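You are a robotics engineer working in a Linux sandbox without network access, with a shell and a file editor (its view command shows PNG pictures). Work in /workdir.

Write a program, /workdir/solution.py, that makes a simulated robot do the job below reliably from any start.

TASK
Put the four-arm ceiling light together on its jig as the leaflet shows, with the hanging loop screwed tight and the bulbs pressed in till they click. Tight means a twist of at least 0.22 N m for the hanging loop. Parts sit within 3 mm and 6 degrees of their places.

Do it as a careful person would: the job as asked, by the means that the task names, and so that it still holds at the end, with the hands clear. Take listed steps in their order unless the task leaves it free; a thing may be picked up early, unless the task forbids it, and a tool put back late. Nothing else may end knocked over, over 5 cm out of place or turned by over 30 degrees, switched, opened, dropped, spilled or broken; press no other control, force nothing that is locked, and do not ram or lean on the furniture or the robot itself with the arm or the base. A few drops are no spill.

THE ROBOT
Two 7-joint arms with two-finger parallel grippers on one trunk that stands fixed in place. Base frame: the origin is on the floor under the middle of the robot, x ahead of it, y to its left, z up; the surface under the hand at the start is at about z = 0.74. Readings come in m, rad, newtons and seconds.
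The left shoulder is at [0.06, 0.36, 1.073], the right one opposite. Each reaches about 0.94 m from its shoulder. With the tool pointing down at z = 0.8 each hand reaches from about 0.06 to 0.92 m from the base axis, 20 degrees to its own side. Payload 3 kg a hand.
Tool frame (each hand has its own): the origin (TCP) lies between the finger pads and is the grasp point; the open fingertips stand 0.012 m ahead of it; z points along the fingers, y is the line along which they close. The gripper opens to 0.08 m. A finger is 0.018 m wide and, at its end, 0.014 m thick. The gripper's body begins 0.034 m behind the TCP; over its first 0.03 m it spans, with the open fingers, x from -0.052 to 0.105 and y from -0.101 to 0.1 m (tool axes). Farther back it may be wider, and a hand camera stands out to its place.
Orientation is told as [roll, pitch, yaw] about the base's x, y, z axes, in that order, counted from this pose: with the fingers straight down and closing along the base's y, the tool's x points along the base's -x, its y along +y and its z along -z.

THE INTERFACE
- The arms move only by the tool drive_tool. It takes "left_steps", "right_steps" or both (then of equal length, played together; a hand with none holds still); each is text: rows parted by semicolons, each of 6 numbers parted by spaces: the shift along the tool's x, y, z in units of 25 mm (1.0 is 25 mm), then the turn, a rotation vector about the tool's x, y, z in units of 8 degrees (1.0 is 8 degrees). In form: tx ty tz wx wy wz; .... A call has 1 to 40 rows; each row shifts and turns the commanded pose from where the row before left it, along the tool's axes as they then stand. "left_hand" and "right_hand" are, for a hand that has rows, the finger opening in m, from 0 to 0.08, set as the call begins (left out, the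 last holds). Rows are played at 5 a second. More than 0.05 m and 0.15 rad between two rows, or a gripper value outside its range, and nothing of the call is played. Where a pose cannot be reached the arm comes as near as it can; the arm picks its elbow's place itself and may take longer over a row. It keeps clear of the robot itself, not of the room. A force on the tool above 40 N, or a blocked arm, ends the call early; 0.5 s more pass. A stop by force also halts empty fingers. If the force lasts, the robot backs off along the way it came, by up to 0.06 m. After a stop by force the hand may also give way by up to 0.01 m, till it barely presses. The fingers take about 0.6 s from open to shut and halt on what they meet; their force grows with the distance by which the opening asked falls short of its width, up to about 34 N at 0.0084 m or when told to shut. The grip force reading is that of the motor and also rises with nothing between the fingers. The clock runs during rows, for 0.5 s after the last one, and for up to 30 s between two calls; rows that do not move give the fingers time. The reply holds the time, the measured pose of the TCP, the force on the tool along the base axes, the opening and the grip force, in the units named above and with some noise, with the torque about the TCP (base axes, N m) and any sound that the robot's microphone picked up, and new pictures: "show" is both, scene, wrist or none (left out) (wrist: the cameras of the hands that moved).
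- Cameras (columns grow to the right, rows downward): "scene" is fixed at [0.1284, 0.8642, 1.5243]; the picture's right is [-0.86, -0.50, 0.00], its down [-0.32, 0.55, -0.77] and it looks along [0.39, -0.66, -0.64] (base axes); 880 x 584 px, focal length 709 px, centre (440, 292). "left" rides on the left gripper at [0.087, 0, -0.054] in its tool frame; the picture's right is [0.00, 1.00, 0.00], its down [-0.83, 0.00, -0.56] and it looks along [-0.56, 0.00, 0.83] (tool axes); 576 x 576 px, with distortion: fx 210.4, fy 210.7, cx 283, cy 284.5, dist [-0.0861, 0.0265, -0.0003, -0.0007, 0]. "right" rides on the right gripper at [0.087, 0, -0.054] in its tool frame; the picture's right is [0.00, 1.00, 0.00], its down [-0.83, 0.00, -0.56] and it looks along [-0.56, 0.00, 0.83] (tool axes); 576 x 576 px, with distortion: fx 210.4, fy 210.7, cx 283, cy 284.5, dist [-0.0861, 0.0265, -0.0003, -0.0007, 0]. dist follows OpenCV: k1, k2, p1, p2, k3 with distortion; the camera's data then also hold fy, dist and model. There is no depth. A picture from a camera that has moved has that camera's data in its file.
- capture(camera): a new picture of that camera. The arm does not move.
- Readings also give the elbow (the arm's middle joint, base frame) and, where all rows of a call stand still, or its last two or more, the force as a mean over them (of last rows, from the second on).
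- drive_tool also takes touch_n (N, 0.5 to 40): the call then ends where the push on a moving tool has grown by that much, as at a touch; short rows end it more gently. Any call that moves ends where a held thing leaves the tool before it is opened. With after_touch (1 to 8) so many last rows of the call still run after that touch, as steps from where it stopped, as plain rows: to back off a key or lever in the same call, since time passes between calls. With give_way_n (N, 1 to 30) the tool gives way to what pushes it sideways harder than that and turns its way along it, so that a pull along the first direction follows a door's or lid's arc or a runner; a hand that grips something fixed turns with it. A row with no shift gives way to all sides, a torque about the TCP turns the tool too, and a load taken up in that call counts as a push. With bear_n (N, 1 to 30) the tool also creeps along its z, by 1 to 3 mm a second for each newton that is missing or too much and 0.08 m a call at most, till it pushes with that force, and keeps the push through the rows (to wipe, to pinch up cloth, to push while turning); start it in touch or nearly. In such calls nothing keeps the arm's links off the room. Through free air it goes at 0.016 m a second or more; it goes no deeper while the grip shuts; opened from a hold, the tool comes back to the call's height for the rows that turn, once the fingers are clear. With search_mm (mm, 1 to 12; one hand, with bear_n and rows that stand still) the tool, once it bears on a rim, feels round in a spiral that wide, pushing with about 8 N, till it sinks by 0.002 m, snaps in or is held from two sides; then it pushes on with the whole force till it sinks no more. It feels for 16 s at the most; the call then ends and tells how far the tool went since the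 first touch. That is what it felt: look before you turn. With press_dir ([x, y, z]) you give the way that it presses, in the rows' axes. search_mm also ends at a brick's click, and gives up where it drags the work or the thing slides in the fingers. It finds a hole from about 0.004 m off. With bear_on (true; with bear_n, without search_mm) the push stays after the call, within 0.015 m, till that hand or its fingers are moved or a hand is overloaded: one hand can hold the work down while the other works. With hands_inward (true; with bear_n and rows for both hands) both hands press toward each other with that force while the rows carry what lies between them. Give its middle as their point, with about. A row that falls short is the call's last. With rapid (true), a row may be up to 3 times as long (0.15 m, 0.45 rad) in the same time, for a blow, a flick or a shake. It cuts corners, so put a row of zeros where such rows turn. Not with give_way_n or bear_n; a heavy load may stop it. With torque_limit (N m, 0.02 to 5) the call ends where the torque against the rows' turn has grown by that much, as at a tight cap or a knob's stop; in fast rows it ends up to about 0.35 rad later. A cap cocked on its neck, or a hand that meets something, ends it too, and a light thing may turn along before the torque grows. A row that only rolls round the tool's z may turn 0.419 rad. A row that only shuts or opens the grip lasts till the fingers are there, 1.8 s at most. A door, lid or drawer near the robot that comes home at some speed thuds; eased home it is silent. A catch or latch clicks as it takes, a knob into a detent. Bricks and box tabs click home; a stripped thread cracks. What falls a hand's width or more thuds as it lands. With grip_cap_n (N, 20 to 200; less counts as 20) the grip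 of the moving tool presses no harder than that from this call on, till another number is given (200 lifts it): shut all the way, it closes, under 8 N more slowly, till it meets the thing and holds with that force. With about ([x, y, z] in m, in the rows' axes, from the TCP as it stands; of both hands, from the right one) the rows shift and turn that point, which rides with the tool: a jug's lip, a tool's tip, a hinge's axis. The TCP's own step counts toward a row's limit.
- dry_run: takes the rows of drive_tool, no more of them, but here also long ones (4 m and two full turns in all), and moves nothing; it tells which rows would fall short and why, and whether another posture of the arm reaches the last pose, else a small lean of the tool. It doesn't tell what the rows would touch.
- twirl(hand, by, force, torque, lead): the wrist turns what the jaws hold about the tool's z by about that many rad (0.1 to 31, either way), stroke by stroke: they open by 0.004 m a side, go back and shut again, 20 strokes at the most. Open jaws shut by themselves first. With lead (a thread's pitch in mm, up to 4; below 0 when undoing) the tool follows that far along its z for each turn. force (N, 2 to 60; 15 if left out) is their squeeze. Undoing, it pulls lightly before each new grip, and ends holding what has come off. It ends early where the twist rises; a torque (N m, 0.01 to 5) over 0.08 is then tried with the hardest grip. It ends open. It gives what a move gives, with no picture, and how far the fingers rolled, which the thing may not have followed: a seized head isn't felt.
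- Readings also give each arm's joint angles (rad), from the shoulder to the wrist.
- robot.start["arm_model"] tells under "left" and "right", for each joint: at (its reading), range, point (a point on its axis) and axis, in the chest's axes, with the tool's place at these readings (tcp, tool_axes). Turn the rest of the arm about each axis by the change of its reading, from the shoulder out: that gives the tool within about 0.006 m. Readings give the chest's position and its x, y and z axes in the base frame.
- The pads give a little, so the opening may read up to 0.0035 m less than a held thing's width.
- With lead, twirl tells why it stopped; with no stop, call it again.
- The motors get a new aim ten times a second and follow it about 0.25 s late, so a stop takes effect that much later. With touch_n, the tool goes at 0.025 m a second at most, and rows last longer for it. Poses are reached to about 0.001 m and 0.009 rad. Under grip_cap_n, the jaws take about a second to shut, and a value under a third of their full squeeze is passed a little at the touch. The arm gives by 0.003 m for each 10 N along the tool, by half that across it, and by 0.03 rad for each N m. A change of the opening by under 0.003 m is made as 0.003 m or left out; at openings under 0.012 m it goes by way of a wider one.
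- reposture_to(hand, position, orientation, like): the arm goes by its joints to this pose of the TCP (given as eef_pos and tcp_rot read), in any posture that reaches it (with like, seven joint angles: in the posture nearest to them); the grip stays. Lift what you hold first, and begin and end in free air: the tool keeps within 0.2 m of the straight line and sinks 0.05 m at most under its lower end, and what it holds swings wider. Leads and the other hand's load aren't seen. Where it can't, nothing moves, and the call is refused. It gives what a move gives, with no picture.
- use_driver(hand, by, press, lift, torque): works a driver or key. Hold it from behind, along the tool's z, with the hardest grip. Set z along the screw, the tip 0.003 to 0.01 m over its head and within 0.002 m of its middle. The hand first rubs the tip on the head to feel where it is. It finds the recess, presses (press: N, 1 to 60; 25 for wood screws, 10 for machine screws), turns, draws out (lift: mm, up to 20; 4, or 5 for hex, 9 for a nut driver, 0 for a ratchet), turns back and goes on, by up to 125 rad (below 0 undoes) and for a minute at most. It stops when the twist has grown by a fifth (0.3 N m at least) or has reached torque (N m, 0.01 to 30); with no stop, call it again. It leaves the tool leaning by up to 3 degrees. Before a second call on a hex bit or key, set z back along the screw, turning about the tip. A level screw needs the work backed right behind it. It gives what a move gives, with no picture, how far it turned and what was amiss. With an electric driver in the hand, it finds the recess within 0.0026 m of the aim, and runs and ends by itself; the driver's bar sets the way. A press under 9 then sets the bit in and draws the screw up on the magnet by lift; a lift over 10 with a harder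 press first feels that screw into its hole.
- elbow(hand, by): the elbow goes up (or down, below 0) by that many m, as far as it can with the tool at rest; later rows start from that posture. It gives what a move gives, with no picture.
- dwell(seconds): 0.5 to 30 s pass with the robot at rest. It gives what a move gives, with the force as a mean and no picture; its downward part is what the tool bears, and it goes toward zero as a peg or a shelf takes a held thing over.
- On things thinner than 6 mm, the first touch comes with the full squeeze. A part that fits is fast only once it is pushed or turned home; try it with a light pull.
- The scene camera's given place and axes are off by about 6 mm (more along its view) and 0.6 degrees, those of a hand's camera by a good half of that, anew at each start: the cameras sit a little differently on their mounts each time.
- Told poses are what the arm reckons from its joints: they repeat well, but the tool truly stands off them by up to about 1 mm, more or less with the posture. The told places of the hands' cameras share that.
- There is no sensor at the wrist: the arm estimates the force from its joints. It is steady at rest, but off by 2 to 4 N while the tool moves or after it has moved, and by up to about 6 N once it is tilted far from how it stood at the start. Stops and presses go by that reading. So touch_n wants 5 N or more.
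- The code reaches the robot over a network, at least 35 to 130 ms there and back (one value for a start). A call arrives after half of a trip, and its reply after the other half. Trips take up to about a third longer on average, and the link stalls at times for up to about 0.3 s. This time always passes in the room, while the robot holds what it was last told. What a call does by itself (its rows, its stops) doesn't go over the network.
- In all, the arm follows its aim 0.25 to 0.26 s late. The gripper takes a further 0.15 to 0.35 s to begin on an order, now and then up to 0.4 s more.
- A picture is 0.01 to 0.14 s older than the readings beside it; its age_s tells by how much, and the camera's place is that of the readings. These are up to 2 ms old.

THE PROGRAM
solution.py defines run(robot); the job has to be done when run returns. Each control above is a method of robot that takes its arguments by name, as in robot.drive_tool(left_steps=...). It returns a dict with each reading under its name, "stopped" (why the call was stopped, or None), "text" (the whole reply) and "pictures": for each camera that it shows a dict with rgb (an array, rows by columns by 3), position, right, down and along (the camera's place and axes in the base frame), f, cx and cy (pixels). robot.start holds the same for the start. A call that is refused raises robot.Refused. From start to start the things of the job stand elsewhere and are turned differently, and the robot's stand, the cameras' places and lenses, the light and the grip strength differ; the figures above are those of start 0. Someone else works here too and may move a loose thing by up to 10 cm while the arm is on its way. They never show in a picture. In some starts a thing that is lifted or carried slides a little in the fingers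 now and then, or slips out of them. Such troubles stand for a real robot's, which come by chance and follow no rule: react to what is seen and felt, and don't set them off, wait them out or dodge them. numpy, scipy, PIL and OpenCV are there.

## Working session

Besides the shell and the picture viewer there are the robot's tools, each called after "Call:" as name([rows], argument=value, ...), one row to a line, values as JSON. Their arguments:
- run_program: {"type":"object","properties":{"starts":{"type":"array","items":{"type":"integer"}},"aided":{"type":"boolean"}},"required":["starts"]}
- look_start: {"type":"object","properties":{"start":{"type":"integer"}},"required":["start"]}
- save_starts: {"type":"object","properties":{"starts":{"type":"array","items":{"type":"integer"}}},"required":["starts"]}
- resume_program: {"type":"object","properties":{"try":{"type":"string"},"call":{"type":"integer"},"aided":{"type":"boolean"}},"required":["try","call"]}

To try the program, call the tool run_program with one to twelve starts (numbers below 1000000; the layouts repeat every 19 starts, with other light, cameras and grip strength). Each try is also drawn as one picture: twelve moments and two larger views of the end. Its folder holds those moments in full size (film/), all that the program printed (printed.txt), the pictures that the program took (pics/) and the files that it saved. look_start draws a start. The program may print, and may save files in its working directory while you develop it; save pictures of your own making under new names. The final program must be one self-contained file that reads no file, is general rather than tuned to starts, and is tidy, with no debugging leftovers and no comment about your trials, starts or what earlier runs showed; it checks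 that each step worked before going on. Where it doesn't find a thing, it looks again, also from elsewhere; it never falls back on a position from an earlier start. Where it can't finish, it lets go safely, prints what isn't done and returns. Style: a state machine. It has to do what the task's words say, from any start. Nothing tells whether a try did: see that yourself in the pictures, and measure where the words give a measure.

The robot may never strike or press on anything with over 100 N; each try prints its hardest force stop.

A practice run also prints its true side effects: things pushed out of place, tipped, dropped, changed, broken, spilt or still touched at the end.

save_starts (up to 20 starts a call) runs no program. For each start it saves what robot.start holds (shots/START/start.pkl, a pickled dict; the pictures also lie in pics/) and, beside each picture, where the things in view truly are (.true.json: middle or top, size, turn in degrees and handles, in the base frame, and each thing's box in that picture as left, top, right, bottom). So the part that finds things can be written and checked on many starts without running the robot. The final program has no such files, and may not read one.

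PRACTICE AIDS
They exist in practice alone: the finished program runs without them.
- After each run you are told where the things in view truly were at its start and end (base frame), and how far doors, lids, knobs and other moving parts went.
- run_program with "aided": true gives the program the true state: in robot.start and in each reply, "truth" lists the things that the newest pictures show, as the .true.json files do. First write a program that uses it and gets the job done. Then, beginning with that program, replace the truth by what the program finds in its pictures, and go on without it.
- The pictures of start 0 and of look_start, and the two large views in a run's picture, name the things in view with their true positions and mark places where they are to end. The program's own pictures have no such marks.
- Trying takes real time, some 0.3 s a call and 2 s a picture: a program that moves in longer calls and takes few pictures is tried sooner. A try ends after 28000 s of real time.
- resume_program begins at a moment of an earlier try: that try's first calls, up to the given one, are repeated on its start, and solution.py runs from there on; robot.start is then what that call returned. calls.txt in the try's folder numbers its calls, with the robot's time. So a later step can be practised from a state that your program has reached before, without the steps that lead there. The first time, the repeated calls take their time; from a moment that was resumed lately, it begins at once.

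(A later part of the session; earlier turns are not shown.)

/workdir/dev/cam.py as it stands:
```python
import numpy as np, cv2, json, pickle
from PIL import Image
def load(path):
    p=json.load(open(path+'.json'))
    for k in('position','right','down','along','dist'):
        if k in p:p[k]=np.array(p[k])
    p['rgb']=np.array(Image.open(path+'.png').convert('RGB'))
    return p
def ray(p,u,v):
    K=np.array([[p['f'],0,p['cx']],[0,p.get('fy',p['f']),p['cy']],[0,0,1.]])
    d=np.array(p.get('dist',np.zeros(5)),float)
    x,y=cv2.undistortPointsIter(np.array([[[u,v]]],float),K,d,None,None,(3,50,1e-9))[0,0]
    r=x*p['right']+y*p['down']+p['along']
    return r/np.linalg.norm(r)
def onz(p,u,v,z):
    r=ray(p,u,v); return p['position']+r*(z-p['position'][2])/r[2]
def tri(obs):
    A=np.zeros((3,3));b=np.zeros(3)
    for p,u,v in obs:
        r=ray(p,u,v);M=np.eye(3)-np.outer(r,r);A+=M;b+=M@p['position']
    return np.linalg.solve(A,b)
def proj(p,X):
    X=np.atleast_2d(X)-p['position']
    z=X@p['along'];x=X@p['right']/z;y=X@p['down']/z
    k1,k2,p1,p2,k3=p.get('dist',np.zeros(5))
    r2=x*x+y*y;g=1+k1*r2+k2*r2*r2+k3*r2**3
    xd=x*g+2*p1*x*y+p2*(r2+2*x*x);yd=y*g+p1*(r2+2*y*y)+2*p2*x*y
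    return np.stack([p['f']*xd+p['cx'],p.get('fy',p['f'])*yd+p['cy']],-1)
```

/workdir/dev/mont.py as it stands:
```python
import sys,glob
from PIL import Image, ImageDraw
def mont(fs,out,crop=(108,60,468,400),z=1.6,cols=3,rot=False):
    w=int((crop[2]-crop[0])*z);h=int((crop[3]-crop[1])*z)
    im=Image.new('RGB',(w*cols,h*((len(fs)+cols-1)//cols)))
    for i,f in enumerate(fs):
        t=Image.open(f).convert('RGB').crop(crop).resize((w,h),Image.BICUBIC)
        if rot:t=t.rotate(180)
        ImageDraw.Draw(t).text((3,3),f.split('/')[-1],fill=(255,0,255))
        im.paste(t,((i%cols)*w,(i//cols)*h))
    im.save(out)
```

Call:
run_program(starts=[0])

```text
start 0: the program ran to its end; ended at 79 s after 23 calls; force stops 0; side effects: none; picture: runs/004_start0/film.png
truly, at the start (base frame, m): light arm middle [0.47, 0.332, 0.777], turned -15.0 degrees; glass dish middle [0.458, -0.032, 0.747], turned 61.0 degrees; candle tube middle [0.472, 0.18, 0.76], turned -149.0 degrees; light arm middle [0.613, 0.561, 0.777], turned -141.0 degrees; glass dish middle [0.56, -0.206, 0.747], turned -89.0 degrees; candle tube middle [0.575, -0.275, 0.76], turned -53.0 degrees; light arm middle [0.789, 0.341, 0.777], turned -109.0 degrees; glass dish middle [0.615, -0.04, 0.747], turned 99.0 degrees; candle tube middle [0.565, 0.112, 0.76], turned 23.0 degrees; light arm middle [0.586, 0.22, 0.777], turned 39.0 degrees; glass dish middle [0.773, -0.092, 0.747], turned -81.0 degrees; candle tube middle [0.553, -0.374, 0.76], turned 140.0 degrees; brass column middle [0.695, 0.382, 0.783], turned 11.0 degrees; candle bulb middle [0.731, -0.009, 0.752], turned 118.0 degrees; candle bulb middle [0.718, -0.186, 0.752], turned 100.0 degrees; candle bulb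 middle [0.883, -0.138, 0.752], turned -10.0 degrees
truly, at the end (base frame, m): light arm middle [0.47, 0.332, 0.777], turned -15.0 degrees; glass dish middle [0.458, -0.032, 0.747], turned 61.0 degrees; candle tube middle [0.472, 0.18, 0.76], turned -149.0 degrees; light arm middle [0.613, 0.561, 0.777], turned -141.0 degrees; glass dish middle [0.56, -0.206, 0.747], turned -89.0 degrees; candle tube middle [0.575, -0.275, 0.76], turned -53.0 degrees; light arm middle [0.789, 0.341, 0.777], turned -109.0 degrees; glass dish middle [0.615, -0.04, 0.747], turned 99.0 degrees; candle tube middle [0.565, 0.112, 0.76], turned 23.0 degrees; light arm middle [0.586, 0.22, 0.777], turned 39.0 degrees; glass dish middle [0.773, -0.092, 0.747], turned -81.0 degrees; candle tube middle [0.553, -0.374, 0.76], turned 140.0 degrees; brass column middle [0.695, 0.382, 0.783], turned 11.0 degrees; candle bulb middle [0.731, -0.009, 0.752], turned 118.0 degrees; candle bulb middle [0.718, -0.186, 0.752], turned 100.0 degrees; candle bulb middle [0.828, -0.337, 0.752], turned -144.0 degrees
{'stopped': None, 'text': 'left hand would fall short: row 1, 2 (row 1: the arm is stretched; short by 0.291 m and 0.0 rad; no clear posture reaches the last pose from here)', 'left hand would fall short': 'row 1, 2 (row 1: the arm is stretched; short by 0.291 m and 0.0 rad; no clear posture reaches the last pose from here)', 'pictures': {}}
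{'stopped': None, 'text': 'every row is in reach', 'every row is in reach': '', 'pictures': {}}
```

```bash
cd /workdir; ls runs/*/ | tail -12; cut -c1-1500 runs/004_start0/printed.txt; cd dev; python3 -c "
from mont import *
fs=[f for f in sorted(glob.glob('../runs/004_start0/pics/*.png')) if '000_' not in f]
mont(fs[:6]+fs[9:15],'a.png',crop=(0,0,576,450),z=1,rot=True)
"
```

```text
pics
printed.txt
solution.py

runs/004_start0/:
calls.txt
film
film.png
pics
printed.txt
solution.py
survey.pkl
{'stopped': None, 'text': 'left hand would fall short: row 1, 2 (row 1: the arm is stretched; short by 0.291 m and 0.0 rad; no clear posture reaches the last pose from here)', 'left hand would fall short': 'row 1, 2 (row 1: the arm is stretched; short by 0.291 m and 0.0 rad; no clear posture reaches the last pose from here)', 'pictures': {}}
{'stopped': None, 'text': 'every row is in reach', 'every row is in reach': '', 'pictures': {}}
```

View /workdir/dev/a.png

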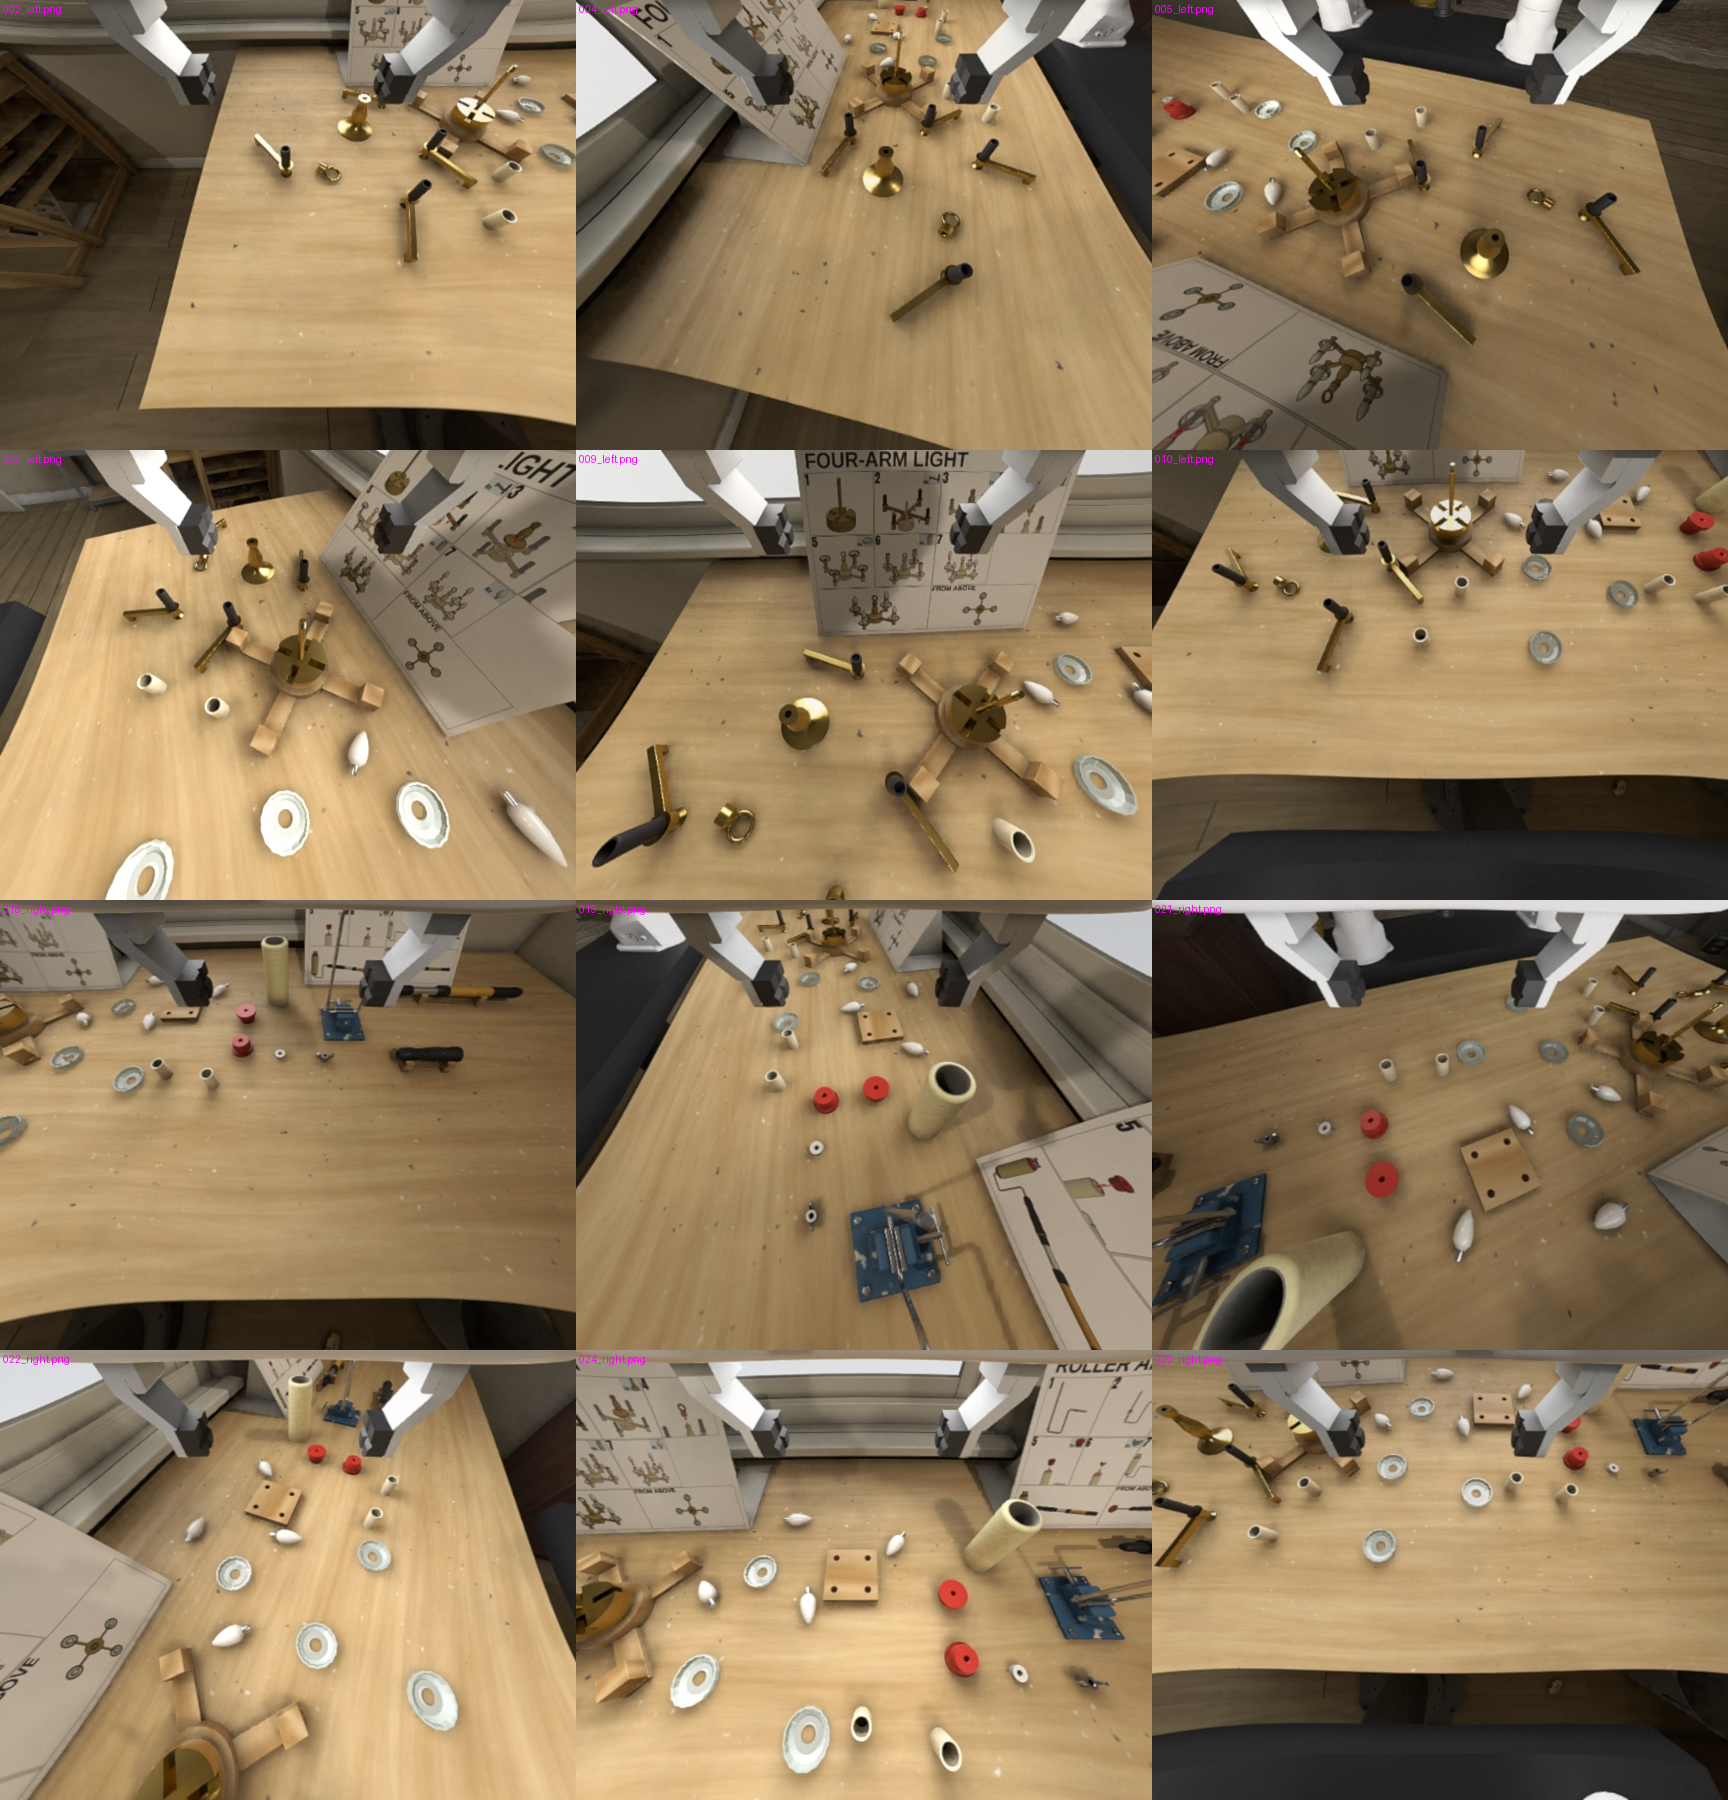

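```bash
cd /workdir/dev; python3 -c "
from cam import *
from PIL import Image
d='../runs/004_start0/pics/'
def P(n):return load(d+n)
def uv(x,y,c,r):return (575-(x-576*c),449-(y-450*r))
import glob
print(sorted(glob.glob(d+'*right.png')))
a=P('018_right');b=P('019_right');c=P('022_right');e=P('024_right')
print('sleeve top',tri([(a,*uv(273,941,0,2)),(b,*uv(953,1077,1,2)),(c,*uv(300,1380,0,3)),(e,*uv(1021,1513,1,3))]))
s=load('../shots/0/pics/000_scene')
im=Image.new('RGB',(1700,1000))
im.paste(Image.open('../shots/12/pics/000_scene.png').crop((480,0,780,250)).resize((900,750),Image.BICUBIC),(0,0))
im.paste(Image.open('../shots/5/pics/000_scene.png').crop((440,0,640,200)).resize((800,800),Image.BICUBIC),(900,0))
im.save('a.png')
"
```

```text
['../runs/004_start0/pics/000_right.png', '../runs/004_start0/pics/018_right.png', '../runs/004_start0/pics/019_right.png', '../runs/004_start0/pics/021_right.png', '../runs/004_start0/pics/022_right.png', '../runs/004_start0/pics/024_right.png', '../runs/004_start0/pics/025_right.png', '../runs/004_start0/pics/027_right.png', '../runs/004_start0/pics/028_right.png', '../runs/004_start0/pics/030_right.png']
sleeve top [ 0.80209559 -0.48298205  0.88328854]
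```

View /workdir/dev/a.png

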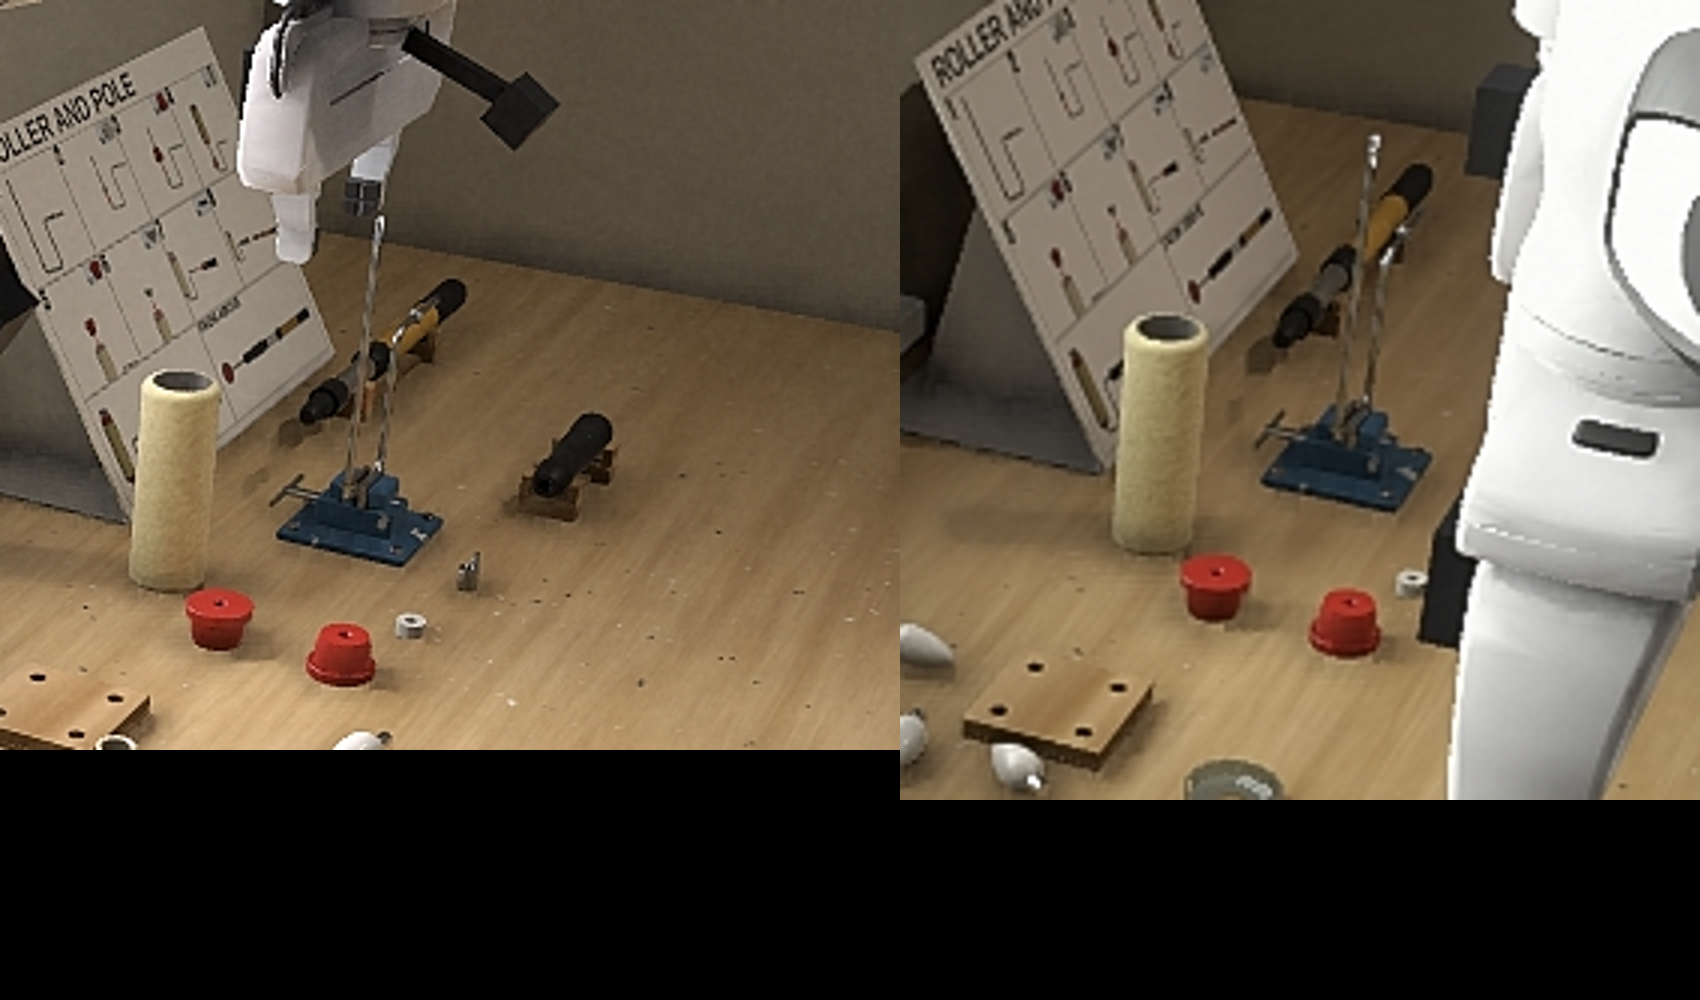

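```bash
cd /workdir/dev; cat > t2.py <<'EOF'
import numpy as np, cv2, pickle, time, glob, sys
from scipy.optimize import least_squares
from scipy.spatial.transform import Rotation as Rot
from cam import load
np.set_printoptions(precision=3,suppress=True,linewidth=200)
class V:
    def __init__(s,p):
        s.p=p;s.c0=np.array(p['position']);A=np.array([p['right'],p['down'],p['along']]).T
        u,_,vt=np.linalg.svd(A);s.A0=u@vt;s.set(np.zeros(6))
        s.K=np.array([[p['f'],0,p['cx']],[0,p['fy'],p['cy']],[0,0,1.]]);s.d=np.array(p['dist'],float)
        s.lg=np.log(p['rgb'].astype(np.float32)+8)
    def set(s,x): s.c=s.c0+s.A0@x[:3];s.A=s.A0@Rot.from_rotvec(x[3:6]).as_matrix()
    def proj(s,X):
        q=(X-s.c)@s.A;z=np.maximum(q[...,2],1e-3);x=q[...,0]/z;y=q[...,1]/z
        k1,k2,p1,p2,k3=s.d;r2=np.minimum(x*x+y*y,9);g=1+r2*(k1+k2*r2)
        return np.stack([s.K[0,0]*(x*g+2*p1*x*y+p2*(r2+2*x*x))+s.K[0,2],s.K[1,1]*(y*g+p1*(r2+2*y*y)+2*p2*x*y)+s.K[1,2]],-1)
    def und(s,uv):
        n=cv2.undistortPointsIter(uv.reshape(-1,1,2).astype(float),s.K,s.d,None,None,(3,40,1e-9))[:,0]
        return np.c_[n,np.ones(len(n))]
def calib(views,z0=0.74,verbose=True):
    res=0.001;xs=np.arange(0.25,1.0,res);ys=np.arange(-0.7,0.7,res)
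    G=np.stack(np.meshgrid(xs,ys,indexing='ij')+(np.full((len(xs),len(ys)),z0),),-1).astype(np.float32)
    x=np.zeros(9);x[6]=z0
    for rnd,rad in enumerate((14,4)):
        O=[];G[...,2]=x[6]+x[7]*(G[...,0]-.6)+x[8]*G[...,1]
        for v in views:
            v.set(x);uv=v.proj(G).astype(np.float32)
            o=cv2.remap(v.lg,uv[...,0],uv[...,1],cv2.INTER_CUBIC)
            d=np.linalg.norm(G-v.c,axis=-1)
            ok=(uv[...,0]>4)&(uv[...,0]<571)&(uv[...,1]>4)&(uv[...,1]<325)&((v.c[2]-z0)/d>0.6)
            b=cv2.GaussianBlur(o,(0,0),2)
            c=np.stack([b[...,0]-b[...,1],b[...,1]-b[...,2]],-1);m=np.median(c[ok][::17],0)
            ok&=(abs(c[...,0]-m[0])<0.07)&(abs(c[...,1]-m[1])<0.16)
            g=o.mean(-1);g=cv2.GaussianBlur(g,(0,0),1.2)-cv2.GaussianBlur(g,(0,0),4)
            ok=cv2.erode(ok.astype(np.uint8),np.ones((25,25)))
            O.append((g,ok))
        M=[];h=9
        for i,(g,ok) in enumerate(O):
            pts=cv2.goodFeaturesToTrack(g,60,0.02,12,mask=ok,blockSize=7)
            if pts is None:continue
            for cx,cy in pts[:,0].astype(int):
                if min(cx,cy)<h+rad or cy>=g.shape[0]-h-rad or cx>=g.shape[1]-h-rad:continue
                T=g[cy-h:cy+h+1,cx-h:cx+h+1]
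                for j,(g2,ok2) in enumerate(O):
                    if j==i or not ok2[cy,cx]:continue
                    S=cv2.matchTemplate(g2[cy-h-rad:cy+h+rad+1,cx-h-rad:cx+h+rad+1],T,cv2.TM_CCOEFF_NORMED)
                    _,mx,_,(a,b)=cv2.minMaxLoc(S)
                    if mx<0.75 or min(a,b)==0 or max(a,b)==2*rad:continue
                    gr=np.array([S[b+1,a]-S[b-1,a],S[b,a+1]-S[b,a-1]])/2
                    xy=(S[b+1,a+1]+S[b-1,a-1]-S[b+1,a-1]-S[b-1,a+1])/4
                    Hh=-np.array([[S[b+1,a]+S[b-1,a]-2*mx,xy],[xy,S[b,a+1]+S[b,a-1]-2*mx]])
                    if np.linalg.eigvalsh(Hh)[0]<0.02:continue
                    d=np.linalg.solve(Hh,gr)+[b-rad,a-rad]
                    P=G[cy,cx].astype(float);Q=P+np.r_[d*res,0]
                    M.append((i,j,(P-views[i].c)@views[i].A,(Q-views[j].c)@views[j].A))
        I=np.array([m[0] for m in M]);J=np.array([m[1] for m in M]);a=np.array([m[2] for m in M]);b=np.array([m[3] for m in M])
        A0=np.array([v.A0 for v in views]);C0=np.array([v.c0 for v in views])
        def hit(x,I,a):
            c=(C0+A0@x[:3])[I];r=np.einsum('nij,nj->ni',(A0@Rot.from_rotvec(x[3:6]).as_matrix())[I],a)
            n=np.array([-x[7],-x[8],1]);t=(x[6]-.6*x[7]-c@n)/(r@n)
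            return (c+r*t[:,None])[:,:2]
        def f(x): return np.r_[(hit(x,I,a)-hit(x,J,b)).ravel()*1000,x[7:]*1000*3,(x[6]-z0)*300]
        for sc in (3,1,0.4):
            r=least_squares(f,x,loss='cauchy',f_scale=sc,x_scale=1e-3);x=r.x
        e=f(x)[:-3];cov=np.linalg.inv(r.jac.T@r.jac)*(1.48*np.median(abs(e)))**2
        if verbose:print(len(M),'t mm',x[:3]*1e3,'r mrad',x[3:6]*1e3,'z',x[6:]*1e3,'res',round(1.48*np.median(abs(e)),3),'sd',np.sqrt(np.diag(cov))*1e3)
    return x
if __name__=='__main__':
    S=pickle.load(open('../runs/004_start0/survey.pkl','rb'))
    for side in('left','right'):
        vs=[V(r['pictures'][side]) for r in S if r['side']==side]
        t=time.time();calib(vs);print(time.time()-t)
        calib(vs[:6]);calib(vs[5:])
        v3=[V(load(f[:-4])) for f in sorted(glob.glob(f'../runs/003_start0/pics/*{side}.png')) if '000_' not in f]
        print('run3');calib(v3);calib(vs+v3)
EOF
python3 t2.py
```

```text
810 t mm [ 2.083  1.266 -0.179] r mrad [-0.292  0.289  3.892] z [740.876   0.061  -0.201] res 0.358 sd [0.046 0.089 0.06  0.181 0.098 0.083 0.087 0.112 0.131]
804 t mm [ 2.074  1.255 -0.166] r mrad [-0.278  0.292  3.9  ] z [740.878   0.063  -0.281] res 0.335 sd [0.042 0.081 0.054 0.165 0.09  0.074 0.078 0.104 0.117]
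7.181822061538696
404 t mm [2.49  1.332 0.048] r mrad [ 0.185 -0.426  3.773] z [740.749  -0.029  -0.459] res 0.264 sd [0.048 0.113 0.149 0.168 0.101 0.078 0.189 0.079 0.117]
398 t mm [2.491 1.318 0.067] r mrad [ 0.187 -0.439  3.79 ] z [740.741  -0.021  -0.519] res 0.247 sd [0.045 0.105 0.138 0.157 0.094 0.071 0.176 0.072 0.106]
138 t mm [ 2.132  0.875 -0.33 ] r mrad [-0.734 -0.099  3.004] z [740.127   0.018  -0.042] res 0.238 sd [0.068 0.118 0.062 0.285 0.2   0.273 0.158 0.08  0.09 ]
140 t mm [ 2.141  0.888 -0.33 ] r mrad [-0.735 -0.086  2.89 ] z [740.142   0.015  -0.043] res 0.231 sd [0.064 0.109 0.059 0.261 0.185 0.261 0.151 0.077 0.088]
run3
370 t mm [2.001 0.705 0.194] r mrad [-0.494  0.104  3.745] z [740.285  -0.016   0.228] res 0.256 sd [0.043 0.061 0.043 0.214 0.145 0.136 0.076 0.085 0.18 ]
344 t mm [2.    0.709 0.247] r mrad [-0.484  0.129  3.702] z [740.349  -0.017   0.096] res 0.234 sd [0.039 0.055 0.042 0.188 0.134 0.131 0.058 0.077 0.117]
2379 t mm [1.966 0.741 0.104] r mrad [-0.997  0.459  3.861] z [740.437   0.677  -0.061] res 0.343 sd [0.022 0.029 0.027 0.069 0.057 0.052 0.038 0.102 0.072]
2301 t mm [1.977 0.741 0.108] r mrad [-1.008  0.428  3.847] z [740.45    0.623  -0.08 ] res 0.324 sd [0.021 0.027 0.026 0.065 0.054 0.049 0.036 0.095 0.07 ]
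1177 t mm [-3.327 -1.297 -7.574] r mrad [-7.356 -1.128 -2.712] z [740.008   1.028  -1.675] res 0.358 sd [0.032 0.073 0.051 0.145 0.067 0.072 0.073 0.158 0.11 ]
1216 t mm [-3.334 -1.264 -7.588] r mrad [-7.309 -1.114 -2.669] z [740.065   1.043  -1.624] res 0.341 sd [0.03  0.067 0.047 0.132 0.062 0.066 0.067 0.142 0.099]
4.576251745223999
562 t mm [-3.146 -1.378 -6.293] r mrad [-6.075 -1.329 -3.291] z [738.682   1.367  -1.975] res 0.344 sd [0.059 0.143 0.159 0.211 0.109 0.106 0.198 0.17  0.129]
590 t mm [-3.15  -1.321 -6.242] r mrad [-5.86  -1.309 -3.279] z [738.687   1.299  -1.852] res 0.327 sd [0.054 0.133 0.145 0.193 0.102 0.096 0.182 0.157 0.117]
256 t mm [-3.334 -0.571 -7.19 ] r mrad [-5.566 -0.913 -3.996] z [740.583   0.072  -2.521] res 0.219 sd [0.061 0.105 0.046 0.254 0.165 0.218 0.126 0.109 0.326]
263 t mm [-3.314 -0.61  -7.198] r mrad [-5.76  -1.026 -3.878] z [740.677   0.074  -2.399] res 0.206 sd [0.056 0.098 0.042 0.241 0.151 0.205 0.116 0.104 0.301]
run3
225 t mm [-4.204 -0.787 -7.64 ] r mrad [-6.62   1.664 -2.492] z [741.289   0.083   0.045] res 0.313 sd [0.838 0.178 0.116 0.505 0.324 0.311 0.101 0.179 0.121]
221 t mm [-4.476 -0.711 -7.646] r mrad [-6.487  1.696 -2.526] z [741.33    0.063   0.04 ] res 0.296 sd [0.817 0.168 0.109 0.488 0.297 0.286 0.094 0.134 0.111]
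2347 t mm [-3.625 -0.479 -7.869] r mrad [-6.476 -0.54  -2.594] z [741.086   1.017  -0.845] res 0.435 sd [0.032 0.037 0.043 0.091 0.073 0.078 0.05  0.157 0.13 ]
2366 t mm [-3.643 -0.464 -7.862] r mrad [-6.45  -0.494 -2.56 ] z [741.108   1.049  -0.828] res 0.415 sd [0.029 0.035 0.04  0.084 0.067 0.072 0.046 0.143 0.118]
```

```bash
cd /workdir/dev; cat > t3.py <<'EOF'
from t2 import *
from PIL import Image, ImageDraw
CAL={'left':np.array([2.0,0.71,0.25,-0.48,0.13,3.7])*1e-3,'right':np.array([-3.4,-0.6,-7.6,-6.4,0.5,-2.6])*1e-3}
def get(n):
    v=V(load('../runs/003_start0/pics/'+n));v.set(CAL[n.split('_')[1]]);return v
def plane(v,o,ex,ey,rx,ry,s=6):
    xs=np.arange(rx[0],rx[1],1/s);ys=np.arange(ry[1],ry[0],-1/s)
    G=np.array(o)+1e-3*(xs[None,:,None]*np.array(ex)+ys[:,None,None]*np.array(ey))
    uv=v.proj(G).astype(np.float32)
    im=Image.fromarray(cv2.remap(v.p['rgb'],uv[...,0],uv[...,1],cv2.INTER_CUBIC));d=ImageDraw.Draw(im,'RGBA')
    for x in range(-200,200,10):
        d.line([((x-rx[0])*s,0),((x-rx[0])*s,im.height)],fill=(0,0,255,70));d.text(((x-rx[0])*s+1,0),str(x),fill=(0,0,255))
        d.line([(0,(ry[1]-x)*s),(im.width,(ry[1]-x)*s)],fill=(0,0,255,70));d.text((0,(ry[1]-x)*s),str(x),fill=(0,0,255))
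    return im
def side(v,o,rx,ry,s=6):
    d=np.array(o)-v.c;ex=np.cross(d,[0,0,1]);ex/=np.linalg.norm(ex)
    return plane(v,o,ex,[0,0,1],rx,ry,s)
def sheet(ims,out='a.png',W=1750):
    x=y=h=0;pos=[]
    for i in ims:
        if x+i.width>W:x=0;y+=h;h=0
        pos.append((x,y));x+=i.width+4;h=max(h,i.height+4)
    im=Image.new('RGB',(W,y+h))
    for i,p in zip(ims,pos):im.paste(i,p)
    im.save(out)
def dirv(a):return np.array([np.cos(np.radians(a)),np.sin(np.radians(a)),0])
if __name__=='__main__':
    Z=[0,0,1]
    e=dirv(-141);o=np.array([0.613,0.561,0.7403])+e*0.044
    ims=[plane(get('027_left'),o,e,Z,(-110,25),(-10,85),7),
     side(get('036_left'),[0.695,0.382,0.7403],(-45,45),(-25,100),6),
     side(get('013_left'),[0.699,0.1215,0.7403],(-50,50),(-20,175),5),
     plane(get('002_left'),[0.699,0.1215,0.7963],dirv(-45),dirv(45),(-45,45),(-45,45),6),
     plane(get('007_left'),[0.699,0.1215,0.7963],dirv(-45),dirv(45),(-45,45),(-45,45),6),
    ]
    sheet(ims)
EOF
python3 t3.py
```

```text
(no output)
```

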